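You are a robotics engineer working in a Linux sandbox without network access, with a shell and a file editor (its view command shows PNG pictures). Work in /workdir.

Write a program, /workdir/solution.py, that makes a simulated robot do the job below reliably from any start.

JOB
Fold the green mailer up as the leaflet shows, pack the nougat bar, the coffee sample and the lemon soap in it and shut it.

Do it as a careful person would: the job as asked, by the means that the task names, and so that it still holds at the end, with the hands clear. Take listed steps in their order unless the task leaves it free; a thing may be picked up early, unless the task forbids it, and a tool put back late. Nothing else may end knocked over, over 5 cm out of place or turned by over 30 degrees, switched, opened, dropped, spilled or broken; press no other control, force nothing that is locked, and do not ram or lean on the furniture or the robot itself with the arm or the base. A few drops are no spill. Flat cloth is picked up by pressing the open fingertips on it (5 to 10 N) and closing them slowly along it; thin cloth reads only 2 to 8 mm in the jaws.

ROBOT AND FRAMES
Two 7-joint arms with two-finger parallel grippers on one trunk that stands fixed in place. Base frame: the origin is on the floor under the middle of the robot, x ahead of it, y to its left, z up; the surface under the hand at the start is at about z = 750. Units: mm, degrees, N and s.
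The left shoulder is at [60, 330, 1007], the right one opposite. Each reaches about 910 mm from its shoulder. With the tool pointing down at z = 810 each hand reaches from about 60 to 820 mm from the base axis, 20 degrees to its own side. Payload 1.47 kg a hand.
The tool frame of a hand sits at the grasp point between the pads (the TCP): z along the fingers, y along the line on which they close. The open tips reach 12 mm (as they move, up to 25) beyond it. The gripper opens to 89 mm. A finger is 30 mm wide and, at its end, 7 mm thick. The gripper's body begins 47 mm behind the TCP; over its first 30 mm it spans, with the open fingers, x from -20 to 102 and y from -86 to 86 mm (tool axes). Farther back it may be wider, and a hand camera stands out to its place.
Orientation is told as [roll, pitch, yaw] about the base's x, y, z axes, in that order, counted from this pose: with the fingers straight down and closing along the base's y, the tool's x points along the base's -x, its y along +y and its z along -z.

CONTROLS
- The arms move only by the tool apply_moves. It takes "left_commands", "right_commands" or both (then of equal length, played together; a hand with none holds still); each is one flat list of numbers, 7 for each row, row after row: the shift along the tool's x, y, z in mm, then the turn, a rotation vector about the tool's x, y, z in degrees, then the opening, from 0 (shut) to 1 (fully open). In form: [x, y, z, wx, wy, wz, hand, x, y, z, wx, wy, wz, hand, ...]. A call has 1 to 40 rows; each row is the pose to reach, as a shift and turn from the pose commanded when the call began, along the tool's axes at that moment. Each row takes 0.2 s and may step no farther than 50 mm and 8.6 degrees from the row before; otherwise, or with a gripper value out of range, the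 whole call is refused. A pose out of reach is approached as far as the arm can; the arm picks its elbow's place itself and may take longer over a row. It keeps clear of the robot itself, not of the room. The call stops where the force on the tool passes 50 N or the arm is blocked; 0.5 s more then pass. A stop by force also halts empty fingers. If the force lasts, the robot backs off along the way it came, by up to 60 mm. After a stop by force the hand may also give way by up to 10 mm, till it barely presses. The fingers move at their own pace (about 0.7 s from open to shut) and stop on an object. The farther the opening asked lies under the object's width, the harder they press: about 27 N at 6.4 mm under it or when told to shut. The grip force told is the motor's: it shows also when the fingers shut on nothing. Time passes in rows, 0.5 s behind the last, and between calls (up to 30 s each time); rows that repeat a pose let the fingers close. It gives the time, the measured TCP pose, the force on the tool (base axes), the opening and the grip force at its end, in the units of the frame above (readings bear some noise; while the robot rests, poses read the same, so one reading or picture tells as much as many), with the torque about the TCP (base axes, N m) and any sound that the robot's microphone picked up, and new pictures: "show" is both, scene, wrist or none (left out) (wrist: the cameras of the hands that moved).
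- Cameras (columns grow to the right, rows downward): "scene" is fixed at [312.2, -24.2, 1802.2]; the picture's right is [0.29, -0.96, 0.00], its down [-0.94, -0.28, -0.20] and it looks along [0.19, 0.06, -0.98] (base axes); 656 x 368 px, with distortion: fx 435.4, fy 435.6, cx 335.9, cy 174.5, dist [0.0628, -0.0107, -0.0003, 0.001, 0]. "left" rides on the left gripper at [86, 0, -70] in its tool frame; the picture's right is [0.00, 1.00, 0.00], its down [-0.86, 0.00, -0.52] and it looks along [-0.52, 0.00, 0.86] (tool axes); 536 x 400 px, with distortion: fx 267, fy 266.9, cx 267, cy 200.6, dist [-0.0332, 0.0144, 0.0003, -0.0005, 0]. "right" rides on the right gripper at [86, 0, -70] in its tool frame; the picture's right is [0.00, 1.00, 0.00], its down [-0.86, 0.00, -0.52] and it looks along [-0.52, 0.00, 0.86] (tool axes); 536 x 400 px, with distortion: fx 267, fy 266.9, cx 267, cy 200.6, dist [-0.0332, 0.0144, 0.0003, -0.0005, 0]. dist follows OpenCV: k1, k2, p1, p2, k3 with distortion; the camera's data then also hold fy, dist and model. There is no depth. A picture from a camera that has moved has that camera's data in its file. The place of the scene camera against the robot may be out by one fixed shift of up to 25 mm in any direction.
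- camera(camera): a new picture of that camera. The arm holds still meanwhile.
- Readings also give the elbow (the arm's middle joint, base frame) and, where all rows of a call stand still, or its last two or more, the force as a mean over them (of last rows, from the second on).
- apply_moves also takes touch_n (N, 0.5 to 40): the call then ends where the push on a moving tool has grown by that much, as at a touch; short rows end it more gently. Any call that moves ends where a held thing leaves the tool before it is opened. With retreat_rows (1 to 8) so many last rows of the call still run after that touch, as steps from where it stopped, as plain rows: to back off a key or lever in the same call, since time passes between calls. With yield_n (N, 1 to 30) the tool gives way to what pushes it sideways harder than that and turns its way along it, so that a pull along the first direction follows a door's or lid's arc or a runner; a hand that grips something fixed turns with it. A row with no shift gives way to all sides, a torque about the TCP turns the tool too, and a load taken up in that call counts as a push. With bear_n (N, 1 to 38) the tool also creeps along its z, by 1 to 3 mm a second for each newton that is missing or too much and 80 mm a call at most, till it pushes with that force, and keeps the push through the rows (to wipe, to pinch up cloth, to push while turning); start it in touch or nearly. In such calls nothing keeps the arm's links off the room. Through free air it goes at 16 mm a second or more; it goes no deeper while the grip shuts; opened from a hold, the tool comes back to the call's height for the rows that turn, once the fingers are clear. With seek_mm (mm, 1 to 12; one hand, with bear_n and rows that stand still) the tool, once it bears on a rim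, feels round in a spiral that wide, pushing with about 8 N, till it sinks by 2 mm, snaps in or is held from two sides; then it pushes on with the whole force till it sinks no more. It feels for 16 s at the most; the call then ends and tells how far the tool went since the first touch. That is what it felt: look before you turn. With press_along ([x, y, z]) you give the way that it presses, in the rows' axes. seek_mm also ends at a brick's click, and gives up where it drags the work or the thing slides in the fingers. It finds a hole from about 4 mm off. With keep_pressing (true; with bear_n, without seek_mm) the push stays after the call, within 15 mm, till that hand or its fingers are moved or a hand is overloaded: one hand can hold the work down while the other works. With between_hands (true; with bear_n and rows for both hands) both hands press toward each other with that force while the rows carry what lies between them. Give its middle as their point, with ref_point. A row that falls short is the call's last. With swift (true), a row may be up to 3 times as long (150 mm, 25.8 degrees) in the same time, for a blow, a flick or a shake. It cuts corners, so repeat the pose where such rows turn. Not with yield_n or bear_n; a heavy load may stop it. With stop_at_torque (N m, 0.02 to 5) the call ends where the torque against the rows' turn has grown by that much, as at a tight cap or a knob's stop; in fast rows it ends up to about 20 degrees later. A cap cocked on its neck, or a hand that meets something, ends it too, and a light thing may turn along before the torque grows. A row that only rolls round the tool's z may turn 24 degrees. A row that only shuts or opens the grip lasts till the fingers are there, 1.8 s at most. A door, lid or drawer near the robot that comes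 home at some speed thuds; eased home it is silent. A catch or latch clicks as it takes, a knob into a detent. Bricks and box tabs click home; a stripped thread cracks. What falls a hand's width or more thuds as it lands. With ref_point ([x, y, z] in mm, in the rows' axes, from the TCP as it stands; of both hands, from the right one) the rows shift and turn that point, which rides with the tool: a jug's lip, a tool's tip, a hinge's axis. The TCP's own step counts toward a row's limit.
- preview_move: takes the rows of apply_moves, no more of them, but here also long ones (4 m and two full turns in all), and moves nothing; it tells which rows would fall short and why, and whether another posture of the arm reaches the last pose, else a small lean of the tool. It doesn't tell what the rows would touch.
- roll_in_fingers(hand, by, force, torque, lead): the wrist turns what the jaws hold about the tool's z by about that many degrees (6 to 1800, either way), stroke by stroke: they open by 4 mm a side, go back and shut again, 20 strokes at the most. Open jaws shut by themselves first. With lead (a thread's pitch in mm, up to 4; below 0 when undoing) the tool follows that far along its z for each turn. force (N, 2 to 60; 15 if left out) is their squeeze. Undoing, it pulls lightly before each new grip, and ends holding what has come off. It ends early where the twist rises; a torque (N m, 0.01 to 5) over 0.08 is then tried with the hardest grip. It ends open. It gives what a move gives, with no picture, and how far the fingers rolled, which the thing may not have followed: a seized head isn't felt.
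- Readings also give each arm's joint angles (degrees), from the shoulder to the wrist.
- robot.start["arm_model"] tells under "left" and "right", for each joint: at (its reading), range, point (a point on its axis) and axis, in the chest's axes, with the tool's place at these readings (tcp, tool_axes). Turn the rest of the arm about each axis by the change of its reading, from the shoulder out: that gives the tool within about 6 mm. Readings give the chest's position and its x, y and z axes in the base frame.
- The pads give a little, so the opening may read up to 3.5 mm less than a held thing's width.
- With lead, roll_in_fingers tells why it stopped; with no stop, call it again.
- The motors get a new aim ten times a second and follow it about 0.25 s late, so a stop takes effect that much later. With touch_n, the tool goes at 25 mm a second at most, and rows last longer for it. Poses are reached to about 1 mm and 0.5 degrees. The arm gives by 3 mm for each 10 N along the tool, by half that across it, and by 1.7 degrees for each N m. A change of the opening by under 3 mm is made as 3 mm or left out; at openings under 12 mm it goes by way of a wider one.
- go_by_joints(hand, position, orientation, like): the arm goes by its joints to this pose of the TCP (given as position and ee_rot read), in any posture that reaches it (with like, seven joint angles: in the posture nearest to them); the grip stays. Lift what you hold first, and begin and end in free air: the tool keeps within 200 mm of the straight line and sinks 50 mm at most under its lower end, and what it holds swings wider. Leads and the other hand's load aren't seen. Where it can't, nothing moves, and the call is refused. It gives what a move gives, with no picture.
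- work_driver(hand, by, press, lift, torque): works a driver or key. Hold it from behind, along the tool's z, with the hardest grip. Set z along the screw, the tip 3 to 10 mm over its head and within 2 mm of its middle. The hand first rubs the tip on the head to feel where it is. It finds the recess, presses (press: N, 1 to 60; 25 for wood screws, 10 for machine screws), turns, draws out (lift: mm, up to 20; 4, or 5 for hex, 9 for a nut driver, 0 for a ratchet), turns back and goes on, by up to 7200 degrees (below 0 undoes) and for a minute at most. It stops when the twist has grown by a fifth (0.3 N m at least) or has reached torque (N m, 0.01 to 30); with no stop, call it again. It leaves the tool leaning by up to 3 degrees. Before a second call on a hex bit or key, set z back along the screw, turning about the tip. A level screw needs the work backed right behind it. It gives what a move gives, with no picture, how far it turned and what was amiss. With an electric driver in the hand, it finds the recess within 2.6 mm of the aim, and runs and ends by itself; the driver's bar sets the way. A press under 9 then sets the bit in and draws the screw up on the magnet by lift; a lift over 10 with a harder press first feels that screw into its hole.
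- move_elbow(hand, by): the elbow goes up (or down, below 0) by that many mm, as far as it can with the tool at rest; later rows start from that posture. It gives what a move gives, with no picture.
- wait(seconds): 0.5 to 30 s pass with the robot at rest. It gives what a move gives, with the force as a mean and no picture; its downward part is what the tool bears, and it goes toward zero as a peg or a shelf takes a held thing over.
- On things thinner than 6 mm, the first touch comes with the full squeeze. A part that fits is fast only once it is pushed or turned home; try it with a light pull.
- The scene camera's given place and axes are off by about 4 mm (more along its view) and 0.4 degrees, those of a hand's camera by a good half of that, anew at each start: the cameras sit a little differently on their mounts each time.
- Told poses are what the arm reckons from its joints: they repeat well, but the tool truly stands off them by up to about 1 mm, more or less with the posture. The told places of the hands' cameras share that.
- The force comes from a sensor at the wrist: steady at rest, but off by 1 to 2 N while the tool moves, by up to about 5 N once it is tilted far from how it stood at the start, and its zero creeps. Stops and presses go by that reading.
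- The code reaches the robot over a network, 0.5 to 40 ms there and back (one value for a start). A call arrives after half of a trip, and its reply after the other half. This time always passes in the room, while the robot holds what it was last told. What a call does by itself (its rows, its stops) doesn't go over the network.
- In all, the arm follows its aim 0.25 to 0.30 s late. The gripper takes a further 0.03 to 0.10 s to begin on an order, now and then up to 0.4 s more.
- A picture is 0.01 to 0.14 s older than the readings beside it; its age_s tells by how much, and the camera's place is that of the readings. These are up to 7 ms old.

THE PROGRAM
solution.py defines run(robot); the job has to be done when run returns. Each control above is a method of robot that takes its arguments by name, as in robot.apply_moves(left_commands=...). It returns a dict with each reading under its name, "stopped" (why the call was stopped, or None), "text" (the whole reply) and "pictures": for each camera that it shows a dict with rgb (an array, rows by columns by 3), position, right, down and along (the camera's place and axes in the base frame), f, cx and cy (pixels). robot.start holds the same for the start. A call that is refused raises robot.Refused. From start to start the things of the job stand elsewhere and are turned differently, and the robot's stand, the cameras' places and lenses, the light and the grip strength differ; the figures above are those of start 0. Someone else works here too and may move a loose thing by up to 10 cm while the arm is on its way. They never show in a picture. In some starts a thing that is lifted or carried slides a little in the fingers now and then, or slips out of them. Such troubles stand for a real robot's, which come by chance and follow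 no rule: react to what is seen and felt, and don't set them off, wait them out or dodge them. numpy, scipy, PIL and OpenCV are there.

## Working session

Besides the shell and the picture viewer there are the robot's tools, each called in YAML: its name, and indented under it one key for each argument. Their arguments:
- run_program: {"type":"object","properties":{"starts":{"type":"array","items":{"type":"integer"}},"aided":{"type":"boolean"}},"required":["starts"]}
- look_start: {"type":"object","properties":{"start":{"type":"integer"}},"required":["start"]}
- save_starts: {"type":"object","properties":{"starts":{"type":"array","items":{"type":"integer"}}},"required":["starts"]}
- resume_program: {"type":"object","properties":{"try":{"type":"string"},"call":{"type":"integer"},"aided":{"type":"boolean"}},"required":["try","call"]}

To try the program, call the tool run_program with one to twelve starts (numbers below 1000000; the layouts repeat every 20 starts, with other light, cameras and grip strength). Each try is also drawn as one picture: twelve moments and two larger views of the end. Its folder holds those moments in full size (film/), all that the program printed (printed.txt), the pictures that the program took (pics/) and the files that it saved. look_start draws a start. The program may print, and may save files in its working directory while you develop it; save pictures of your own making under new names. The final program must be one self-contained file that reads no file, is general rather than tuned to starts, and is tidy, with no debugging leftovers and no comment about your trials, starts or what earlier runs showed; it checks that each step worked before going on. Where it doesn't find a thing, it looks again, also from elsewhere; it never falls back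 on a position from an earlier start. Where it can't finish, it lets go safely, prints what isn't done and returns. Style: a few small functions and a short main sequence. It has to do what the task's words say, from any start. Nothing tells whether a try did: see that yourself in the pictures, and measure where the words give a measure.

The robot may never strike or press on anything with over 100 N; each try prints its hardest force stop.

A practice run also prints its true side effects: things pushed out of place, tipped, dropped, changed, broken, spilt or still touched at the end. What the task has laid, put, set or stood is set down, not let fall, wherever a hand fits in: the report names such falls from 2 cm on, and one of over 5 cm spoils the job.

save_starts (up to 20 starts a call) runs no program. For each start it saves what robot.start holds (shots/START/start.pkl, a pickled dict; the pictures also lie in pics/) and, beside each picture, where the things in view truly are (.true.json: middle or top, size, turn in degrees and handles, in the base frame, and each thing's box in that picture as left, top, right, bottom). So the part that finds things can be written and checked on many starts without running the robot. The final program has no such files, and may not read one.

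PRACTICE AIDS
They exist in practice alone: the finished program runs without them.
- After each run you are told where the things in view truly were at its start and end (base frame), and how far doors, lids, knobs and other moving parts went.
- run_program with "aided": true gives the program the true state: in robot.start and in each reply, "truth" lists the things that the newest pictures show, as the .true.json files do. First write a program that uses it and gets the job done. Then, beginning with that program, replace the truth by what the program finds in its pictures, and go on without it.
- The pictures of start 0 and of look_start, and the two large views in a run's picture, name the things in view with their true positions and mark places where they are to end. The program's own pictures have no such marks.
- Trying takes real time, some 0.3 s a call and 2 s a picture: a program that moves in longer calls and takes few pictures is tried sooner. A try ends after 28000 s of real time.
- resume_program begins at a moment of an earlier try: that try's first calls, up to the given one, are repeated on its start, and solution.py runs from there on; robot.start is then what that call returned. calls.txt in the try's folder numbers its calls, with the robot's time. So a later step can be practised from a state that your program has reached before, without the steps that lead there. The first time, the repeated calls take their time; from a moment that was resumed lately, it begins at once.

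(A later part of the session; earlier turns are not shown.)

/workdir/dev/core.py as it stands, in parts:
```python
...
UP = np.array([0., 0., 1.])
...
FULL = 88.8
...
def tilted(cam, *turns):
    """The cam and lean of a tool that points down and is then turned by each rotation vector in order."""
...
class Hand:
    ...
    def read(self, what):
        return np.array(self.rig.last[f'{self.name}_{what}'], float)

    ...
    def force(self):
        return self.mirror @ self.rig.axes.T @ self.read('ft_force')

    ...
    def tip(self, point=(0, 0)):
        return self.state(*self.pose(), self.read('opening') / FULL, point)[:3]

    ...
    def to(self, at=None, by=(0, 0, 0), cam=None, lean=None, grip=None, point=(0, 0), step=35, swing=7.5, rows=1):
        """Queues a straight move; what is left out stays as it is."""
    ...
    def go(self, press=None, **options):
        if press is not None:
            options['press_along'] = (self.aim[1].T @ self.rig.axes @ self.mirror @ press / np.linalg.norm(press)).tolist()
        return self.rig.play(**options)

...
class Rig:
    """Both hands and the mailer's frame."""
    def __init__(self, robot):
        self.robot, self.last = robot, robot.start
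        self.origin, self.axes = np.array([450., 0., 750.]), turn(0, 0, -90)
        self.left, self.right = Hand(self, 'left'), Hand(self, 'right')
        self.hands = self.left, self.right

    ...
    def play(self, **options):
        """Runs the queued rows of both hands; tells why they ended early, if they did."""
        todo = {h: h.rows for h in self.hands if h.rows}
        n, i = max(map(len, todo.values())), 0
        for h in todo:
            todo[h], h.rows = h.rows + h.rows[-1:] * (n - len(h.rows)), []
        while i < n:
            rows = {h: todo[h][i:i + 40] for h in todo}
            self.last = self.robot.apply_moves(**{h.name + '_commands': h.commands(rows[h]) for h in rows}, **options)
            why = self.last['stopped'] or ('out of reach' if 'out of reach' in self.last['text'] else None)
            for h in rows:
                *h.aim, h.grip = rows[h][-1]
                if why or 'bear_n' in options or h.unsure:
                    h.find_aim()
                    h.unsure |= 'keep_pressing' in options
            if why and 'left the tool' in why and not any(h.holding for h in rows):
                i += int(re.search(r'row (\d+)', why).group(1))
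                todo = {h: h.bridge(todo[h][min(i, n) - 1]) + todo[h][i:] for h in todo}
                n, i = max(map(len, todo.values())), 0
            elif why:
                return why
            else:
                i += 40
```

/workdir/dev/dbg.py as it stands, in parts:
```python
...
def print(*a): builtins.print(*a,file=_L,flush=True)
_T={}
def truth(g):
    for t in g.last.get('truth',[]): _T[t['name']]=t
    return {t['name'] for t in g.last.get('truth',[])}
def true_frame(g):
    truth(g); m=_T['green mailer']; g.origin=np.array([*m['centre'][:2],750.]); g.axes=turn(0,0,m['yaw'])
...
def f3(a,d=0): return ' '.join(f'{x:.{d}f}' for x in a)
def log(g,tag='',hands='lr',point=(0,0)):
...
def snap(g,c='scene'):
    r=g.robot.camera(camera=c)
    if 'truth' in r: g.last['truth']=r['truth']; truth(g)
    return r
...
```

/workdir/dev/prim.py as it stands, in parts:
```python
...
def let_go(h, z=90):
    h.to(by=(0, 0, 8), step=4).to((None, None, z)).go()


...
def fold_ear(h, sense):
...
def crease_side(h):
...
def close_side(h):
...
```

```bash
cd /workdir; cat dev/prim.py; cat dev/e6.py; cat dev/e7.py; cat dev/dbg.py
```

```text
NOSE = (15, 0)      # the edge of the fingertips on the camera's side
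HEEL = (-15, 0)
FIRST, SECOND = (15, 1), (15, -1)


def unwind(g):
    """Turns both cameras from the robot's side to the far side."""
    for h in g.hands:
        h.to((230, -30, 280), cam=90, lean=(0, 0))
    g.play()


def hold(h, u, v, cam, lean=(0, 0), grip=1., force=25, point=(0, 0), z=3, high=90):
    """Comes down from above and keeps the card pressed on the table."""
    h.to((u, v, high), cam=cam, lean=lean, grip=grip, point=point).to((u, v, z + 6), point=point).go()
    h.to(by=(0, 0, -12), step=2).go(touch_n=2)
    h.to(rows=6).go(press=-UP, bear_n=force, keep_pressing=True)


def let_go(h, z=90):
    h.to(by=(0, 0, 8), step=4).to((None, None, z)).go()


def lift_edge(h, edge, cam, grip=.5, push=4):
    """Raises a flat edge a little: one finger lifts it by friction, the other then takes it over lower down."""
    g = h.rig
    d = np.array([np.cos(np.radians(cam)), np.sin(np.radians(cam)), 0])
    e = np.cross(d, UP)
    w = grip * FULL / 2 + 3.2
    start = np.r_[edge, 0] + w * e - 9 * d
    roll = np.degrees(np.arcsin(5.5 / w)) * -e[:2]
    h.to([*start[:2], 60], cam=cam + 7, lean=(0, 0), grip=grip, point=FIRST).to([*start[:2], 6], point=FIRST).go()
    h.to(by=(0, 0, -11), step=2).go(touch_n=2)
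    while h.force() @ d > -2.5 and (h.tip(FIRST) - start) @ d < 20:
        h.to(rows=3).go(press=d, bear_n=push)
    log(g,'edge',h.name[0],FIRST)
    h.to(by=13 * UP, lean=list(roll), point=FIRST, step=2, swing=3).go(press=d, bear_n=push)
    h.to(cam=cam, point=FIRST, swing=3).to(cam=cam - 7, point=SECOND, swing=3).go(press=d, bear_n=push); log(g,'second',h.name[0],SECOND)
    return d, roll


def scoop(h, edge, cam):
    d, roll = lift_edge(h, edge, cam)
    h.to(by=15 * UP + 4 * d, lean=list(roll - 25 * d[:2]), point=SECOND, step=2, swing=3).go(press=d, bear_n=4)
    h.to(by=5 * UP + 2 * d, cam=cam, lean=list(-45 * d[:2]), point=SECOND, swing=3).go(); log(h.rig,'flat',h.name[0],NOSE)


def around(v0, sense, radius, angle, off=1.5):
    """(v, z) of a point on the outer face of a wall that rises from the crease at v0."""
    c, s = np.cos(np.radians(angle)), np.sin(np.radians(angle))
    return v0 + sense * (radius * c + off * s), 1.5 + radius * s - off * c


def drag(h, origin, heading):
    g = h.rig
    hold(h, 0, 0, 90, force=12); log(g,'hold')
    goal = h.mirror @ g.axes.T @ (origin - g.origin)
    h.to([*goal[:2], None], cam=90 + h.side * (heading - g.heading()), step=8, swing=4).go(press=-UP, bear_n=12); log(g,'drag')
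    let_go(h)
    g.origin, g.axes = origin, turn(0, 0, heading - 90)


def crease_back(a, b):
    """Lifts the base against the held back wall, then lays it down again onto the waiting fingers."""
    g = a.rig
    hold(b, 0, 106, 90, lean=(0, 12), force=20, point=NOSE); log(g,'hold')
    scoop(a, (0, -114), 90)
    a.to((0, -100, 26), point=NOSE, step=4)
    for t in (15, 30, 45, 60, 72, 85):
        a.to((0, *around(59, -1, 150, t)), point=NOSE, step=10)
    a.go(); log(g,'tilt','lr',NOSE)
    for t in (70, 50, 30):
        a.to((0, *around(59, -1, 150, t)), point=NOSE, step=20)
    a.to((55, -100, 23), grip=.3, point=NOSE, step=20).go(); log(g,'down','lr',NOSE)
    let_go(b, 70); log(g,'free')
    b.to((40, *around(59, -1, 48, 60, -3)), lean=(0, 0), grip=.7, point=HEEL)
    for t in (45, 30, 15):
        b.to((40, *around(59, -1, 48, t, -2)), point=HEEL, step=6)
    b.go(); log(g,'rock')
    b.to((40, 12, 0), point=HEEL, step=3).go(touch_n=12); log(g,'rock')
    b.to(rows=6).go(press=-UP, bear_n=30, keep_pressing=True); log(g,'hold')


def flatten(h, sense, point):
    """Bears on a wall that leans inward until it lies nearly flat, and keeps it there."""
    g = h.rig
    for force in (22, 26, 30, 33, 36, 36, 36, 36, 36, 36, 36, 36):
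        h.to(rows=6).go(press=np.array([0, -.45 * sense, -1]), bear_n=force); log(g,'press',h.name[0],point)
        if h.tip(point)[2] < (18 if sense > 0 else 20):
            break
    h.to(rows=4).go(press=-UP, bear_n=16, keep_pressing=True); log(g,'keep',h.name[0],point)


def raise_front(a):
    g = a.rig
    a.to((56, -82, 25), point=NOSE, step=3)
    for t in (70, 90, 105):
        a.to((54, *around(-59, -1, 42, t)), lean=(4, -40), point=NOSE, step=5)
    a.to((52, *around(-59, -1, 38, 120, 5)), lean=(0, -45), grip=.4, point=HEEL, step=5)
    a.to((52, *around(-59, -1, 45, 133)), lean=(0, -50), point=HEEL, step=3).go(); log(g,'front','lr',HEEL)
    flatten(a, -1, HEEL)


def behind(u, radius, angle):
    """Where the middle of the shut fingertips is when they lie against the back wall or the lid from behind."""
    t = np.radians(angle)
    return u, *around(59, 1, radius, angle, 1.5 + 6.5 * np.sin(t) + 15 * abs(np.cos(t)))


def raise_back(b):
    g = b.rig
    b.to(by=(0, 0, 8), step=4).to((60, 40, 110)).to((200, 100, 150), cam=180, lean=(30, 0), grip=0)
    b.to((150, *behind(0, 203, 26)[1:]), lean=(75, 0)).to(behind(58, 203, 26), step=20).go(); log(g,'under','lr')
    for t in (40, 55, 70, 85, 100, 110):
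        b.to(behind(58, 203, t), step=18)
    b.go(); log(g,'up','lr')
    b.to((45, *around(59, 1, 175, 110, 8)), lean=(30, 15)).to((10, *around(59, 1, 130, 110, 7)), lean=(10, 25))
    b.to((-45, *around(59, 1, 52, 110, 7)), lean=(6, 30), step=15).go(); log(g,'low','lr')
    for t in (122, 135):
        b.to((-45, *around(59, 1, 52, t, 4)), step=4)
    b.go(); log(g,'back','lr')
    flatten(b, 1, (0, 0))


def release_walls(a, b):
    g = a.rig
    for t in (150, 135, 120, 105, 90):
        a.to((52, *around(-59, -1, 45, t, 1.5 + max(0, 30 * np.sin(np.radians(130 - t))))), point=HEEL, rows=3)
        b.to((-45, *around(59, 1, 50, t, 7)), rows=3)
    a.to(by=(0, -25, 10)).to((140, -110, 130), lean=(10, -20))
    b.to((-30, 125, 40), lean=(15, 30)).to((200, 135, 50), lean=(30, 15)).to((210, 20, 150), cam=90, lean=(10, 0))
    g.play(); log(g,'off')


def fold_ear(h, sense):
    g = h.rig
    u, lean, end, back = (130, 30, 38, -22) if sense > 0 else (122, 20, 32, 8)
    way = [(u, 118, 14, lean, 0), (u, 104, 13, lean, 0), (141, 68, 13, 22, 0), (143, 54, 13, 20, 0), (138, 40, 13, 20, 0),
           (126, 27, 13, 20, 0), (108, 18, 13, 20, 0), (80, 18, 17, 20, back / 2), (62, 27, 21, 18, back), (54, end, 21, 18, back)]
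    h.to((190, sense * 115, 50), cam=0, lean=(lean, 0), grip=0)
    for u, v, z, *lean in way:
        h.to((u, sense * v, z), lean=lean, step=7)
    h.go(); log(g,'ear',h.name[0])
    for u, v, z, *lean in way[-2:5:-1]:
        h.to((u, sense * v, z), lean=lean, step=10)
    h.to((180, sense * 18, 35)).go(); log(g,'off',h.name[0])


def on_flap(outer, inner, radius):
    """(u, z) on the outer face of the inner wall, for the outer wall's angle and the bend of its top."""
    def along(t): return np.array([np.cos(np.radians(t)), np.sin(np.radians(t))])
    return (93.2, 1.5) + 58.2 * along(outer) + 6.6 * along(outer + inner / 2) + radius * along(outer + inner) + 1.5 * along(outer + inner - 90)


def crease_side(h):
    g = h.rig
    lift_edge(h, (213, 0), 180)
    h.to(by=(-4, 0, 8), lean=(0, 0), point=SECOND, step=2, swing=3).go(); log(g,'buckle',h.name[0],SECOND)
    for t in (30, 45, 60, 75, 88):
        u, z = on_flap(0, t, 56) - (0, 11)
        h.to((u, 0 if t > 30 else None, z), cam=180, point=NOSE if t > 30 else SECOND, step=4, swing=3)
    h.go(); log(g,f'fold{t}',h.name[0],NOSE)
    h.to((185, 0, 36), point=NOSE, step=10).to((215, 0, 25), point=NOSE, step=10).to((230, 0, 70), point=NOSE).go(); log(g,'off',h.name[0],NOSE)


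def close_side(h):
    g = h.rig
    def pose(lean, back=38): return tilted(90, (back, 0, 0), (0, lean, 0))
    h.to((240, 16, 50), grip=0, **pose(36, 20)).to((222, 16, 16)).to((190, 16, 17), step=8, **pose(42, 22))
    for i, (outer, inner, lean, width) in enumerate(((0, 62, 45, 0), (8, 78, 45, 0), (25, 80, 50, 30), (45, 80, 54, 58), (62, 82, 54, 62), (78, 85, 45, 59), (86, 95, 33, 57),
                                      (88, 112, 18, 50), (90, 135, 5, 38), (90, 158, 0, 24))):
        u, z = on_flap(outer, inner, 40 if inner < 130 else 35)
        h.to((u - 3.2 * np.cos(np.radians(lean)), 16, z + 3.2 * np.sin(np.radians(lean))), grip=width / FULL, point=(0, INNER), step=6, **pose(lean, 38 if i else 30))
        if i in (0,3,6,9): h.go(); log(g,f'{outer},{inner}',h.name[0],(0,INNER))
    h.to((90.5, 16, 27), grip=13 / FULL, rows=5).go(); log(g,'near',h.name[0])
    clicks = 0
    h.to(rows=8).go(press=-UP, bear_n=28); log(g,'palm',h.name[0]); clicks += g.last['text'].count('click')
    for swing in (3, 6, 9):
        h.to(by=(2.4, 0, 0), rows=6, **pose(-swing)).go(press=-UP, bear_n=30); log(g,'swing',h.name[0]); clicks += g.last['text'].count('click')
        if clicks >= 2:
            break
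    h.to((90, None, None), grip=24 / FULL, rows=4, **pose(0)).to(rows=4).go(press=-UP, bear_n=25, keep_pressing=True); log(g,'keep',h.name[0])


INNER = -1
def main(robot):
    g=Rig(robot); L,R=g.hands
    truth(g); t0=robot.start['clock']
    if t0<1:
        unwind(g); true_frame(g)
        drag(L,np.array([410.,0,750]),0); true_frame(g)
        true_frame(g); crease_back(R,L); true_frame(g)
        raise_front(R)
        true_frame(g)
        raise_back(L); true_frame(g)
        release_walls(R,L); snap(g); true_frame(g); log(g,'walls')
        L.to((150,-4,150),cam=0,lean=(10,0),grip=.4).go()
        hold(L,58,-4,0,lean=(10,0),grip=.4,point=NOSE,high=130,force=30); log(g,'hold')
        true_frame(g)
        fold_ear(R,-1); fold_ear(R,1); snap(g); true_frame(g)
        crease_side(R)
    true_frame(g); close_side(R); true_frame(g)
    let_go(L,110); L.to((200,0,110)).go()
    fold_ear(L,-1); fold_ear(L,1); snap(g); true_frame(g)
    crease_side(L); true_frame(g); close_side(L); true_frame(g)
    for h in g.hands: h.to(by=(0,-8,16),step=4).to(by=(0,-30,50)).to((130,-40,140))
    g.play(); log(g,'done'); snap(g,'left'); snap(g,'right')
def main(robot):
    g=Rig(robot); L,R=g.hands
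    truth(g); true_frame(g); h=R; R.grip=13/FULL
    def pose(lean, back=38): return tilted(90, (back, 0, 0), (0, lean, 0))
    def tx(t):
        a=[_T['green mailer '+n]['now'] for n in('right outer wall','right wall top','right inner wall','front wall','back wall','right front ear','right back ear')]
        print(t,f3(h.tip((0,INNER)),1),'F',f3(h.force(),1),'op',R.read('opening'),R.read('finger_force'),a,'sum %.1f'%(a[1]+a[2]),'CLICK'*g.last['text'].count('click'))
    tx('near')
    h.to((77,16,26),grip=24/FULL,point=(0,INNER),rows=4,**pose(4)).go(); tx('wide')
    h.to(rows=8).go(press=-UP,bear_n=22); tx('palm')
    for k in range(1,9):
        h.to(by=(1.2,0,0),point=(0,INNER),rows=3,**pose(4-1.3*k)).go(press=-UP,bear_n=22); tx('swing')
    h.to(rows=8).go(press=-UP,bear_n=32); tx('home')

# ---- dev only
import builtins
np.set_printoptions(suppress=True,linewidth=200)
_L=open('log.txt','w')
def print(*a): builtins.print(*a,file=_L,flush=True)
_T={}
def truth(g):
    for t in g.last.get('truth',[]): _T[t['name']]=t
    return {t['name'] for t in g.last.get('truth',[])}
def true_frame(g):
    truth(g); m=_T['green mailer']; g.origin=np.array([*m['centre'][:2],750.]); g.axes=turn(0,0,m['yaw'])
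def ang(n): return _T['green mailer '+n]['now']
def f3(a,d=0): return ' '.join(f'{x:.{d}f}' for x in a)
def log(g,tag='',hands='lr',point=(0,0)):
    r=g.last; o=f'{tag:8s}{r["clock"]:.0f}s'; seen=truth(g)
    for h in g.hands:
        if h.name[0] in hands: o+=f' |{h.name[0]} {f3(h.tip(point),1)} F {f3(h.force(),1)}'
    d=gap(*[(*h.pose(),h.read('opening')/FULL) for h in g.hands])
    if d<25: o+=f' GAP{d:.0f}'
    o+=' | '+' '.join(''.join(w[0] for w in k[13:].split())+f'={t["now"]:.0f}'+('' if k in seen else '?') for k,t in sorted(_T.items()) if 'now' in t and abs(t['now'])>1.5)
    m=_T.get('green mailer')
    if m:
        c=g.axes.T@(np.array(m['centre'])-g.origin); y=(m['yaw']+90-g.heading()+180)%360-180
        if np.hypot(*c[:2])>1.5 or abs(y)>.9 or m['tilt']>.9 or c[2]>2.5: o+=f' BOX {f3(c)} y{y:.0f} t{m["tilt"]:.0f}'
    if r.get('stopped'): o+=' STOP:'+r['stopped'][11:60].replace('the force on the tool changed by as much as was asked','touch')
    print(o,' '.join(l for l in r['text'].split('\n') if 'reach' in l or 'sound' in l or 'clear' in l or 'heard' in l)[:200])
def snap(g,c='scene'):
    r=g.robot.camera(camera=c)
    if 'truth' in r: g.last['truth']=r['truth']; truth(g)
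    return r
def wait(g,s): g.last=g.robot.wait(seconds=s)
class Abort(Exception): pass
def run(robot):
    try: main(robot)
    except Abort: pass
_play=Rig.play
def _play2(g,**k):
    w=_play(g,**k); truth(g)
    if w and 'changed by as much' not in w:
        import sys; f=sys._getframe(1)
        while f.f_code.co_name in('go',): f=f.f_back
        print('!!',f.f_code.co_name,f.f_lineno,g.last['clock'],w[:110]); log(g,'abort'); snap(g,'left'); snap(g,'right'); raise Abort
    return w
Rig.play=_play2
```

```bash
cd /workdir; cat dev/B; dev/B prim e7; cat dev/model.py; cat dev/geo.py
```

```text
#!/bin/bash
cd /workdir; cat dev/core.py dev/geo.py dev/dbg.py $(for f in "$@"; do echo dev/$f.py; done) > solution.py; python3 -m py_compile solution.py


def panel_table():
    """The blank, flat: name -> (parent, a point of the crease, the way out over it, outline), measured in u and v."""
    def both(half): return half + [(-u, v) for u, v in half[::-1]]
    table = {'base': (None, None, None, both([(93, -59), (93, 59)])),
             'front': ('base', (0, -59), (0, -1), both([(0, -105), (7, -108), (10, -115), (90, -115), (90, -59)])),
             'back': ('base', (0, 59), (0, 1), both([(90, 59), (90, 117)])),
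             'lid': ('back', (0, 117), (0, 1), both([(81, 117), (81, 232.6)])),
             'tuck': ('lid', (0, 232.6), (0, 1), both([(75, 232.6), (75, 262), (70, 276), (56, 282)]))}
    ear = [(90, 61), (142, 61), (142, 99), (120, 112), (90, 115)]
    flaps = {'front ear': ('front', 90, [(u, -v) for u, v in ear]), 'back ear': ('back', 90, ear),
             'outer': ('base', 93.2, [(93.2, -57), (151.4, -57), (151.4, 57), (93.2, 57)]),
             'top': ('{} outer', 151.4, [(151.4, -57), (158, -55), (158, 55), (151.4, 57)]),
             'inner': ('{} top', 158, [(158, -55), (211.5, -53), (211.5, 53), (158, 55)]),
             'wing': ('lid', 81, [(81, 120), (95, 125), (106, 134), (117, 149), (129, 168), (129, 206), (81, 225)])}
    for side, s in (('left', -1), ('right', 1)):
        for name, (parent, crease, outline) in flaps.items():
            table[f'{side} {name}'] = parent.format(side), (s * crease, 0), (s, 0), [(s * u, v) for u, v in outline]
    return table


PANELS = panel_table()


def folded(angles):
    """Each panel's rotation and shift from the flat blank, for crease angles given by the panels' names."""
    frames = {'base': (np.eye(3), np.array([0, 0, 1.5]))}
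    for name, (parent, point, out, _) in PANELS.items():
        if parent:
            R, t = frames[parent]
            Q = turn(*np.cross([*out, 0], UP) * angles.get(name, angles.get(name.split(' ', 1)[-1], 0)))
            frames[name] = R @ Q, t + R @ (np.eye(3) - Q) @ [*point, 0]
    return frames
from scipy.spatial import cKDTree
def tipz(op): return float(np.interp(op,[0,8,18,31,44,58,71.3,80,89],[24.5,25,25.2,24.8,23.8,21.6,18.4,15.7,12]))
def _box(x,y,z,s=7):
    g=[np.linspace(a,c,max(2,int(abs(c-a)/s)+1)) for a,c in(x,y,z)]
    G=np.stack(np.meshgrid(*g,indexing='ij'),-1); m=np.ones(G.shape[:3],bool); m[1:-1,1:-1,1:-1]=False
    return G[m]
_GC={}
def gripper_points(op):
    op=round(op/4)*4
    if op in _GC: return _GC[op]
    t=tipz(op); h=op/2; P=[]
    ey,ez=np.interp(op,[0,44,89],[52,72,86]),np.interp(op,[0,44,89],[-38,-50,-68])
    for s in(1,-1):
        P+=[_box((-15,15),(s*h,s*(h+6.5)),(t-12,t),4),_box((-15,15),(s*h,s*(h+12.5)),(t-38,t-12),5),_box((-15,15),(s*h,s*(h+16)),(t-52,t-38))]
        for k in np.linspace(0,1,8): P.append(np.array([[x,s*((h+16)*(1-k)+ey*k),(t-44)*(1-k)+ez*k] for x in(-7,7)]))
        for k in np.linspace(0,1,6): P.append(np.array([[x,s*(50*(1-k)+ey*k),-85*(1-k)+ez*k] for x in(-7,7)]))
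    for z in np.arange(-44,-151,-9):
        k=(-z-44)/106; P.append(_box((-22-16*k,30+8*k),(-54+8*k*k,54-8*k*k),(z,z)) if z==-44 else _box((-22-16*k,30+8*k),(-54+8*k*k,54-8*k*k),(z,z-1),9))
    a=np.linspace(0,2*np.pi,28)
    for z in np.arange(-150,-290,-12): r=39 if z>-190 else 48; P.append(np.c_[r*np.cos(a),r*np.sin(a),z+0*a])
    P+=[_box((72,108),(-16,16),(-100,-62)),_box((-55,-25),(-28,28),(-120,-84)),np.linspace([38,0,-122],[80,0,-92],8)]
    _GC[op]=np.vstack(P); return _GC[op]
def cloud(p,R,g): return p+gripper_points(g*88.8)@R.T
def gap(a,c):
    return cKDTree(cloud(*a)).query(cloud(*c),distance_upper_bound=80)[0].min()
```

resume_program:
  try: "041_start19"
  call: 66
  aided: true

```text
start 19: the program ran to its end; ended at 200 s after 11 calls; force stops 0; side effects: sample box is still touched; sample box right roll is still touched; sample box right inner is still touched; picture: runs/042_start19/film.png
truly, at the start (base frame, mm): green mailer middle [435.0, 9.0, 751.0], turned -84.0 degrees; nougat bar middle [524.0, 352.0, 767.0], turned 99.0 degrees; green mailer inside top [439.0, 10.0, 753.0], turned -84.0 degrees; coffee sample middle [514.0, -423.0, 767.0], turned 5.0 degrees; lemon soap middle [499.0, -332.0, 767.0], turned 14.0 degrees; green mailer left outer wall middle [421.0, 131.0, 751.0], turned to -0.0 degrees (shut 90.0, open 0.0); green mailer left back ear middle [508.0, 134.0, 751.0], turned to 0.0 degrees (shut 90.0, open 0.0); green mailer left wall top middle [418.0, 163.0, 751.0], turned to 0.0 degrees (shut 90.0, open 0.0); green mailer left inner wall middle [414.0, 195.0, 751.0], turned to 0.0 degrees (shut 90.0, open 0.0); green mailer back wall middle [522.0, 19.0, 751.0], turned to -0.0 degrees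 (shut 90.0, open 0.0); green mailer left front ear middle [336.0, 115.0, 751.0], turned to -0.0 degrees (shut 90.0, open 0.0); green mailer front wall middle [348.0, 0.0, 751.0], turned to 0.0 degrees (shut 90.0, open 0.0); green mailer left lid wing middle [598.0, 131.0, 751.0], turned to 0.0 degrees (shut 90.0, open 0.0); green mailer lid middle [608.0, 28.0, 751.0], turned to -0.0 degrees (shut 90.0, open 0.0); green mailer right inner wall middle [455.0, -176.0, 751.0], turned to 0.0 degrees (shut 90.0, open 0.0); green mailer right outer wall middle [448.0, -112.0, 751.0], turned to -0.0 degrees (shut 90.0, open 0.0)
truly, at the end (base frame, mm): green mailer middle [425.0, -1.0, 751.0], turned -83.0 degrees; nougat bar middle [524.0, 352.0, 767.0], turned 99.0 degrees; green mailer inside top [429.0, 0.0, 753.0], turned -83.0 degrees; coffee sample middle [514.0, -423.0, 767.0], turned 5.0 degrees; lemon soap middle [499.0, -332.0, 767.0], turned 14.0 degrees; green mailer right outer wall middle [436.0, -93.0, 781.0], turned to 90.6 degrees (shut 90.0, open 0.0); green mailer right inner wall middle [435.0, -86.0, 783.0], turned to 109.9 degrees (shut 90.0, open 0.0); green mailer right wall top middle [436.0, -90.0, 811.0], turned to 68.6 degrees (shut 90.0, open 0.0); green mailer right back ear middle [472.0, -85.0, 782.0], turned to 90.8 degrees (shut 90.0, open 0.0); green mailer right front ear middle [400.0, -94.0, 782.0], turned to 90.8 degrees (shut 90.0, open 0.0); green mailer front wall middle [363.0, -8.0, 780.0], turned to 83.4 degrees (shut 90.0, open 0.0); green mailer back wall middle [487.0, 7.0, 780.0], turned to 83.0 degrees (shut 90.0, open 0.0); green mailer left outer wall middle [410.0, 121.0, 752.0], turned to 0.3 degrees (shut 90.0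, open 0.0); green mailer left front ear middle [333.0, 98.0, 777.0], turned to -42.8 degrees (shut 90.0, open 0.0); green mailer left back ear middle [490.0, 118.0, 777.0], turned to -39.8 degrees (shut 90.0, open 0.0); green mailer left wall top middle [407.0, 153.0, 752.0], turned to -0.1 degrees (shut 90.0, open 0.0)
truly, parts that move: green mailer left outer wall turns from 90 (shut) to 0 (open) degrees: -0 at the start, -0 to 0.3 on the way, 0.3 at the end; green mailer left back ear turns from 90 (shut) to 0 (open) degrees: 0 at the start, -40 to 0 on the way, -39.8 at the end; green mailer left wall top turns from 90 (shut) to 0 (open) degrees: 0 at the start, -0.1 to 0 on the way, -0.1 at the end; green mailer left inner wall turns from 90 (shut) to 0 (open) degrees: 0 at the start, 0 to 0 on the way, -0 at the end; green mailer back wall turns from 90 (shut) to 0 (open) degrees: -0 at the start, -0 to 83 on the way, 83 at the end; green mailer left front ear turns from 90 (shut) to 0 (open) degrees: -0 at the start, -42.8 to -0 on the way, -42.8 at the end; green mailer front wall turns from 90 (shut) to 0 (open) degrees: 0 at the start, 0 to 85.2 on the way, 83.4 at the end; green mailer left lid wing turns from 90 (shut) to 0 (open) degrees: 0 at the start, 0 to 0.4 on the way, 0.4 at the end
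```

```bash
cd /workdir; dev/L 220; ls runs/042_start19 runs/042_start19/film
```

```text
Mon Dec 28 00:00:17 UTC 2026
/workdir/runs/042_start19
near 76.9 14.2 27.1 F -9.1 0.6 -0.5 op 14.8 6.0 [90.4, 45.2, 125.3, 83.3, 82.4, 89.9, 89.9] sum 170.5 
wide 77.4 16.2 26.0 F -4.8 -1.2 -0.4 op 24.8 1.6 [90.4, 47.7, 123.6, 83.4, 82.5, 89.9, 89.9] sum 171.3 
palm 76.2 16.6 16.4 F -1.5 -1.6 22.0 op 23.9 0.3 [89.2, 73.2, 99.1, 83.4, 82.8, 89.4, 89.5] sum 172.3 
swing 76.1 16.8 16.5 F -1.3 -2.1 22.7 op 24.8 2.0 [89.6, 72.7, 99.7, 83.4, 82.8, 89.5, 90.1] sum 172.4 
swing 76.1 16.7 16.5 F -5.0 -0.4 20.4 op 25.6 4.3 [90.5, 70.8, 101.5, 83.4, 82.8, 90.7, 91.7] sum 172.3 
swing 76.0 16.6 16.5 F -3.3 -1.1 22.1 op 26.5 5.7 [90.7, 70.5, 102.0, 83.4, 82.8, 92.1, 92.1] sum 172.5 
swing 77.0 16.8 16.4 F -2.6 -0.1 21.7 op 26.7 7.6 [90.7, 69.6, 103.9, 83.4, 82.8, 92.0, 92.0] sum 173.5 
swing 77.4 16.8 16.3 F -3.4 0.1 21.2 op 27.6 8.2 [90.7, 69.1, 105.0, 83.4, 82.8, 91.9, 91.9] sum 174.1 
swing 78.3 16.6 16.4 F -2.8 0.3 20.9 op 27.6 8.6 [90.7, 68.6, 106.9, 83.4, 82.8, 91.7, 91.7] sum 175.5 
swing 80.8 16.7 16.1 F -0.5 -1.5 22.5 op 26.7 7.3 [90.6, 68.7, 109.2, 83.4, 82.9, 91.0, 91.0] sum 177.9 
swing 81.0 16.7 16.0 F -2.9 -0.4 21.3 op 27.2 7.6 [90.6, 68.5, 109.7, 83.4, 82.9, 90.9, 90.9] sum 178.2 
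home 81.1 16.7 15.9 F -1.9 -3.0 31.5 op 26.5 5.1 [90.6, 68.6, 109.9, 83.4, 83.0, 90.8, 90.8] sum 178.5 
runs/042_start19:
calls.txt
film
film.png
log.txt
printed.txt
solution.py

runs/042_start19/film:
00_163s.png
01_163s.png
02_175s.png
03_175s.png
04_175s.png
05_184s.png
06_184s.png
07_194s.png
08_194s.png
09_194s.png
10_200s.png
11_200s.png
```

View /workdir/runs/042_start19/film.png

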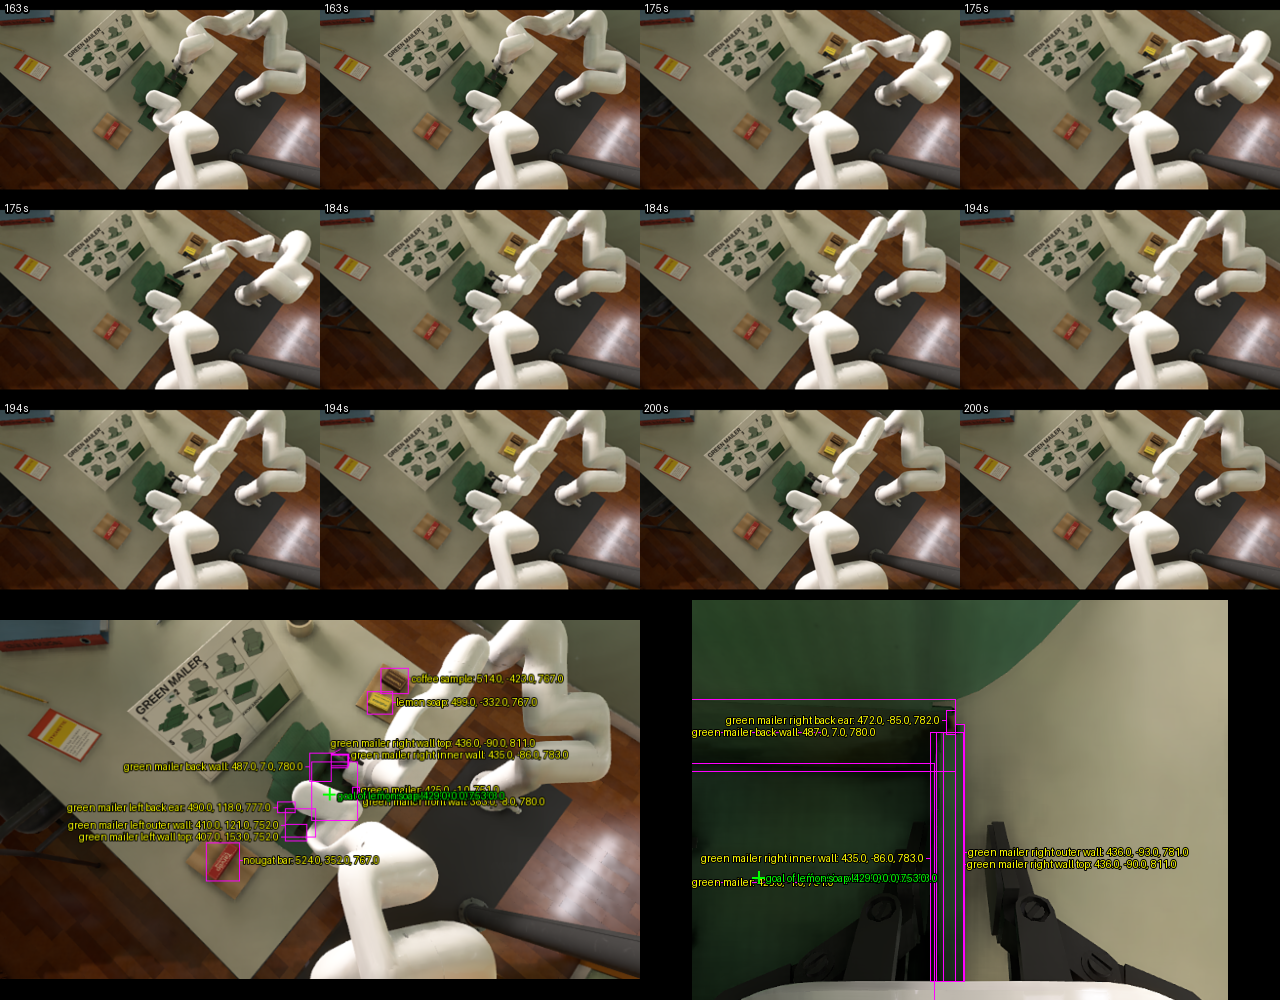

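```bash
cd /workdir
cat > dev/e8.py <<'E'
def tabs(g,h,t):
    s=h.name
    a=[_T['green mailer '+n]['now'] for n in(s+' outer wall',s+' wall top',s+' inner wall','front wall','back wall',s+' front ear',s+' back ear')]
    c=np.radians(np.cumsum(a[:3])); L=np.array([58.2,6.6,58.4])
    print(t,f3(h.tip(),1),'F',f3(h.force(),1),'op',h.read('opening'),h.read('finger_force'),a,'tab %.2f %.2f'%(93.2+L@np.cos(c),1.5+L@np.sin(c)),'CLICK'*g.last['text'].count('click'))
def main(robot):
    g=Rig(robot); L,R=g.hands
    truth(g); true_frame(g); h=R; R.grip=13/FULL
    def pose(lean, back=38): return tilted(90, (back, 0, 0), (0, lean, 0))
    tx=lambda t: tabs(g,h,t)
    tx('near')
    h.to((91,16,26),grip=24/FULL,rows=4,**pose(0)).go(); tx('wide')
    h.to(rows=8).go(press=-UP,bear_n=20); tx('palm')
    for w in (18,14,10,7):
        h.to(grip=w/FULL,rows=3).go(press=-UP,bear_n=20); tx('shut')
    for k in range(3):
        h.to(by=(1.2,0,0),rows=3).go(press=-UP,bear_n=20); tx('out')
    for w in (13,17,24):
        h.to(grip=w/FULL,rows=4).go(press=-UP,bear_n=20); tx('open')
    h.to(rows=8).go(press=-UP,bear_n=32); tx('home')
E
dev/B prim e8
```

```text
(no output)
```

resume_program:
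  try: "041_start19"
  call: 66
  aided: true

```text
start 19: the program crashed; ended at 184 s after 0 calls; force stops 0; side effects: sample box is still touched; sample box right inner is still touched; picture: runs/043_start19/film.png
truly, at the start (base frame, mm): green mailer middle [435.0, 9.0, 751.0], turned -84.0 degrees; nougat bar middle [524.0, 352.0, 767.0], turned 99.0 degrees; green mailer inside top [439.0, 10.0, 753.0], turned -84.0 degrees; coffee sample middle [514.0, -423.0, 767.0], turned 5.0 degrees; lemon soap middle [499.0, -332.0, 767.0], turned 14.0 degrees; green mailer left outer wall middle [421.0, 131.0, 751.0], turned to -0.0 degrees (shut 90.0, open 0.0); green mailer left back ear middle [508.0, 134.0, 751.0], turned to 0.0 degrees (shut 90.0, open 0.0); green mailer left wall top middle [418.0, 163.0, 751.0], turned to 0.0 degrees (shut 90.0, open 0.0); green mailer left inner wall middle [414.0, 195.0, 751.0], turned to 0.0 degrees (shut 90.0, open 0.0); green mailer back wall middle [522.0, 19.0, 751.0], turned to -0.0 degrees (shut 90.0, open 0.0); green mailer left front ear middle [336.0, 115.0, 751.0], turned to -0.0 degrees (shut 90.0, open 0.0); green mailer front wall middle [348.0, 0.0, 751.0], turned to 0.0 degrees (shut 90.0, open 0.0); green mailer left lid wing middle [598.0, 131.0, 751.0], turned to 0.0 degrees (shut 90.0, open 0.0); green mailer lid middle [608.0, 28.0, 751.0], turned to -0.0 degrees (shut 90.0, open 0.0); green mailer right inner wall middle [455.0, -176.0, 751.0], turned to 0.0 degrees (shut 90.0, open 0.0); green mailer right outer wall middle [448.0, -112.0, 751.0], turned to -0.0 degrees (shut 90.0, open 0.0)
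truly, at the end (base frame, mm): green mailer middle [425.0, 0.0, 751.0], turned -83.0 degrees; nougat bar middle [524.0, 352.0, 767.0], turned 99.0 degrees; green mailer inside top [429.0, 0.0, 753.0], turned -83.0 degrees; coffee sample middle [514.0, -423.0, 767.0], turned 5.0 degrees; lemon soap middle [499.0, -332.0, 767.0], turned 14.0 degrees; green mailer right inner wall middle [435.0, -83.0, 786.0], turned to 125.3 degrees (shut 90.0, open 0.0); green mailer right wall top middle [436.0, -90.0, 812.0], turned to 45.2 degrees (shut 90.0, open 0.0); green mailer right outer wall middle [436.0, -93.0, 781.0], turned to 90.4 degrees (shut 90.0, open 0.0); green mailer right back ear middle [472.0, -85.0, 782.0], turned to 89.9 degrees (shut 90.0, open 0.0); green mailer front wall middle [363.0, -8.0, 780.0], turned to 83.3 degrees (shut 90.0, open 0.0); green mailer back wall middle [487.0, 7.0, 780.0], turned to 82.4 degrees (shut 90.0, open 0.0); green mailer left outer wall middle [410.0, 121.0, 752.0], turned to 0.3 degrees (shut 90.0, open 0.0); green mailer left front ear middle [332.0, 98.0, 777.0], turned to -42.8 degrees (shut 90.0, open 0.0); green mailer left back ear middle [490.0, 118.0, 777.0], turned to -39.8 degrees (shut 90.0, open 0.0); green mailer left wall top middle [406.0, 153.0, 752.0], turned to -0.1 degrees (shut 90.0, open 0.0); green mailer right lid wing middle [537.0, -91.0, 857.0], turned to 0.2 degrees (shut 90.0, open 0.0)
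truly, parts that move: green mailer left outer wall turns from 90 (shut) to 0 (open) degrees: -0 at the start, -0 to 0.3 on the way, 0.3 at the end; green mailer left back ear turns from 90 (shut) to 0 (open) degrees: 0 at the start, -39.8 to 0 on the way, -39.8 at the end; green mailer left wall top turns from 90 (shut) to 0 (open) degrees: 0 at the start, -0.1 to 0 on the way, -0.1 at the end; green mailer left inner wall turns from 90 (shut) to 0 (open) degrees: 0 at the start, 0 to 0 on the way, 0 at the end; green mailer back wall turns from 90 (shut) to 0 (open) degrees: -0 at the start, -0 to 82.4 on the way, 82.4 at the end; green mailer left front ear turns from 90 (shut) to 0 (open) degrees: -0 at the start, -42.8 to -0 on the way, -42.8 at the end; green mailer front wall turns from 90 (shut) to 0 (open) degrees: 0 at the start, 0 to 83.3 on the way, 83.3 at the end; green mailer left lid wing turns from 90 (shut) to 0 (open) degrees: 0 at the start, 0 to 0 on the way, 0 at the end
Traceback (most recent call last):
  File "solution.py", line 222, in run
    try: main(robot)
         ~~~~^^^^^^^
  File "solution.py", line 429, in main
    tx('near')
    ~~^^^^^^^^
  File "solution.py", line 428, in <lambda>
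    tx=lambda t: tabs(g,h,t)
                 ~~~~^^^^^^^
  File "solution.py", line 421, in tabs
    a=[_T['green mailer '+n]['now'] for n in(s+' outer wall',s+' wall top',s+' inner wall','front wall','back wall',s+' front ear',s+' back ear')]
       ~~^^^^^^^^^^^^^^^^^^^
KeyError: 'green mailer right front ear'
```

```bash
cd /workdir; dev/L 220
```

```text
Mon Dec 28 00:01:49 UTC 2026
/workdir/runs/043_start19
```

```bash
cd /workdir; sed -i "s/a=\[_T\['green mailer '+n\]\['now'\]/a=[_T.get('green mailer '+n,{}).get('now',0)/" dev/e8.py; dev/B prim e8
```

```text
(no output)
```

resume_program:
  try: "041_start19"
  call: 66
  aided: true

```text
start 19: the program ran to its end; ended at 204 s after 13 calls; force stops 0; side effects: sample box is still touched; sample box right roll is still touched; picture: runs/044_start19/film.png
truly, at the start (base frame, mm): green mailer middle [435.0, 9.0, 751.0], turned -84.0 degrees; nougat bar middle [524.0, 352.0, 767.0], turned 99.0 degrees; green mailer inside top [439.0, 10.0, 753.0], turned -84.0 degrees; coffee sample middle [514.0, -423.0, 767.0], turned 5.0 degrees; lemon soap middle [499.0, -332.0, 767.0], turned 14.0 degrees; green mailer left outer wall middle [421.0, 131.0, 751.0], turned to -0.0 degrees (shut 90.0, open 0.0); green mailer left back ear middle [508.0, 134.0, 751.0], turned to 0.0 degrees (shut 90.0, open 0.0); green mailer left wall top middle [418.0, 163.0, 751.0], turned to 0.0 degrees (shut 90.0, open 0.0); green mailer left inner wall middle [414.0, 195.0, 751.0], turned to 0.0 degrees (shut 90.0, open 0.0); green mailer back wall middle [522.0, 19.0, 751.0], turned to -0.0 degrees (shut 90.0, open 0.0); green mailer left front ear middle [336.0, 115.0, 751.0], turned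 to -0.0 degrees (shut 90.0, open 0.0); green mailer front wall middle [348.0, 0.0, 751.0], turned to 0.0 degrees (shut 90.0, open 0.0); green mailer left lid wing middle [598.0, 131.0, 751.0], turned to 0.0 degrees (shut 90.0, open 0.0); green mailer lid middle [608.0, 28.0, 751.0], turned to -0.0 degrees (shut 90.0, open 0.0); green mailer right inner wall middle [455.0, -176.0, 751.0], turned to 0.0 degrees (shut 90.0, open 0.0); green mailer right outer wall middle [448.0, -112.0, 751.0], turned to -0.0 degrees (shut 90.0, open 0.0)
truly, at the end (base frame, mm): green mailer middle [425.0, -1.0, 751.0], turned -83.0 degrees; nougat bar middle [524.0, 352.0, 767.0], turned 99.0 degrees; green mailer inside top [429.0, -1.0, 753.0], turned -83.0 degrees; coffee sample middle [514.0, -423.0, 767.0], turned 5.0 degrees; lemon soap middle [499.0, -332.0, 767.0], turned 14.0 degrees; green mailer right inner wall middle [436.0, -87.0, 781.0], turned to 89.7 degrees (shut 90.0, open 0.0); green mailer right outer wall middle [437.0, -94.0, 781.0], turned to 89.5 degrees (shut 90.0, open 0.0); green mailer right wall top middle [436.0, -91.0, 809.0], turned to 90.8 degrees (shut 90.0, open 0.0); green mailer right back ear middle [470.0, -86.0, 781.0], turned to 89.5 degrees (shut 90.0, open 0.0); green mailer front wall middle [365.0, -8.0, 780.0], turned to 87.4 degrees (shut 90.0, open 0.0); green mailer back wall middle [485.0, 6.0, 781.0], turned to 86.9 degrees (shut 90.0, open 0.0); green mailer left outer wall middle [410.0, 121.0, 752.0], turned to 0.3 degrees (shut 90.0, open 0.0); green mailer left front ear middle [334.0, 98.0, 778.0], turned to -42.8 degrees (shut 90.0, open 0.0); green mailer left back ear middle [488.0, 118.0, 778.0], turned to -39.8 degrees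 (shut 90.0, open 0.0); green mailer left wall top middle [406.0, 153.0, 752.0], turned to -0.1 degrees (shut 90.0, open 0.0); green mailer right lid wing middle [529.0, -92.0, 860.0], turned to 0.2 degrees (shut 90.0, open 0.0)
truly, parts that move: green mailer left outer wall turns from 90 (shut) to 0 (open) degrees: -0 at the start, -0 to 0.3 on the way, 0.3 at the end; green mailer left back ear turns from 90 (shut) to 0 (open) degrees: 0 at the start, -39.8 to 0 on the way, -39.8 at the end; green mailer left wall top turns from 90 (shut) to 0 (open) degrees: 0 at the start, -0.1 to 0 on the way, -0.1 at the end; green mailer left inner wall turns from 90 (shut) to 0 (open) degrees: 0 at the start, 0 to 0 on the way, 0 at the end; green mailer back wall turns from 90 (shut) to 0 (open) degrees: -0 at the start, -0 to 86.9 on the way, 86.9 at the end; green mailer left front ear turns from 90 (shut) to 0 (open) degrees: -0 at the start, -42.8 to -0 on the way, -42.8 at the end; green mailer front wall turns from 90 (shut) to 0 (open) degrees: 0 at the start, 0 to 87.4 on the way, 87.4 at the end; green mailer left lid wing turns from 90 (shut) to 0 (open) degrees: 0 at the start, 0 to 0 on the way, 0 at the end
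```

```bash
cd /workdir; dev/L 220
```

```text
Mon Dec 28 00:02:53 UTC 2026
/workdir/runs/044_start19
near 87.5 14.3 27.0 F -9.1 0.6 -0.5 op 14.8 6.0 [90.4, 45.2, 125.3, 83.3, 82.4, 0, 89.9] tab 78.84 6.65 
wide 92.0 17.2 26.0 F -3.0 -0.8 1.1 op 25.2 0.9 [90.4, 47.5, 122.8, 83.4, 82.5, 0, 89.9] tab 78.46 6.49 
palm 90.0 17.0 15.9 F -2.3 -1.0 19.3 op 24.8 0.4 [90.3, 69.4, 101.7, 83.4, 82.8, 0, 89.8] tab 77.97 4.25 
shut 89.3 17.2 15.6 F -2.4 -1.7 19.7 op 18.8 2.7 [90.5, 70.2, 102.9, 83.4, 83.0, 0, 90.1] tab 79.95 3.84 
shut 88.4 17.1 15.8 F -3.8 0.1 19.5 op 15.5 5.0 [90.6, 69.5, 104.4, 83.4, 83.0, 0, 90.9] tab 80.79 3.81 
shut 89.1 17.1 15.9 F -1.6 -2.3 22.1 op 12.5 7.2 [90.4, 68.8, 107.8, 83.3, 83.0, 0, 90.0] tab 83.57 3.72 
shut 89.9 17.0 15.8 F -0.9 -2.3 20.7 op 10.8 11.1 [90.2, 69.1, 109.4, 83.3, 83.0, 0, 89.7] tab 85.50 3.65 
out 90.5 17.0 15.8 F -2.5 -1.8 20.6 op 9.7 7.8 [89.9, 71.2, 108.8, 83.3, 83.1, 0, 89.5] tab 86.96 3.44 
out 90.7 17.0 15.8 F -6.3 -0.0 19.7 op 9.7 8.2 [89.9, 71.7, 108.5, 83.3, 83.1, 0, 89.5] tab 87.14 3.38 
out 90.9 17.1 15.7 F -10.0 1.5 18.6 op 9.7 8.0 [89.8, 72.1, 108.1, 83.3, 83.1, 0, 89.5] tab 87.13 3.35 
open 91.0 16.9 14.6 F -9.9 1.4 19.0 op 12.0 0.0 [89.5, 80.0, 99.2, 83.5, 83.4, 0, 89.4] tab 85.89 2.52 
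open 91.2 16.8 13.9 F -6.7 -0.2 20.4 op 18.1 0.2 [89.5, 84.5, 95.9, 86.6, 86.0, 0, 89.5] tab 87.04 1.99 CLICKCLICK
open 91.4 16.8 14.1 F -8.0 0.1 19.2 op 24.8 0.0 [89.4, 85.7, 93.6, 86.9, 86.3, 0, 89.5] tab 85.91 1.88 
home 90.5 16.4 13.0 F -5.1 -2.1 31.7 op 24.8 0.1 [89.5, 90.8, 89.7, 87.4, 86.9, 0, 89.5] tab 87.11 1.26 
```

```bash
cd /workdir
python3 - <<'E'
import re
s=open('dev/prim.py').read()
i=s.index("    h.to((90.5, 16, 27), grip=13 / FULL, rows=5)")
s=s[:i]+'''    h.to((91, 16, 26), grip=24 / FULL, rows=5).go(); log(g,'near',h.name[0])


def lock_side(h):
    """The palm bears on the doubled wall while the fingers pinch its tabs over their slots and let them drop."""
    g = h.rig
    h.to(rows=8).go(press=-UP, bear_n=20); tabs(g,h,'palm')
    clicks = g.clicks
    for force in (20, 26, 34):
        h.to(grip=7 / FULL, rows=9).go(press=-UP, bear_n=20); tabs(g,h,'pinch')
        for _ in range(3):
            if abs(h.force()[0] + 6) > 1.5:
                h.to(by=(np.clip((h.force()[0] + 6) / 3.2, -3, 3), 0, 0), rows=3).go(press=-UP, bear_n=20); tabs(g,h,'pull')
        h.to(grip=13 / FULL, rows=4).to(rows=2).to(grip=24 / FULL, rows=6).go(press=-UP, bear_n=force); tabs(g,h,'open')
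        h.to(rows=8).go(press=-UP, bear_n=max(32, force + 4)); tabs(g,h,'home')
        if g.clicks >= clicks + 2:
            break
    h.to(by=(h.force()[0] / 3.2, 0, 0), rows=5).go(press=-UP, bear_n=25, keep_pressing=True); tabs(g,h,'keep')


INNER = -1
'''
open('dev/prim.py','w').write(s)
s=open('dev/core.py').read()
s=s.replace("        self.robot, self.last = robot, robot.start\n","        self.robot, self.last, self.clicks = robot, robot.start, 0\n")
s=s.replace("            why = self.last['stopped'] or","            self.clicks += self.last['text'].count('click')\n            why = self.last['stopped'] or")
open('dev/core.py','w').write(s)
e=open('dev/e8.py').read()
open('dev/dbg.py','a').write(e[:e.index('def main')])
E
cat > dev/e9.py <<'E'
def main(robot):
    g=Rig(robot); L,R=g.hands
    truth(g); true_frame(g); R.grip=13/FULL
    R.to((91, 16, 26), grip=24 / FULL, rows=5,**tilted(90,(38,0,0))).go()
    lock_side(R); true_frame(g)
    let_go(L,110); L.to((200,0,110)).go()
    fold_ear(L,-1); fold_ear(L,1); snap(g); true_frame(g)
    crease_side(L); true_frame(g); close_side(L); lock_side(L); true_frame(g)
    for h in g.hands: h.to(by=(0,0,10),grip=.35,step=4).to(by=(0,-10,70)).to((150,-40,160))
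    g.play(); log(g,'done'); snap(g,'left'); snap(g,'right'); snap(g); log(g,'done')
    L.to(rows=1).go()
E
dev/B prim e9
```

```text
(no output)
```

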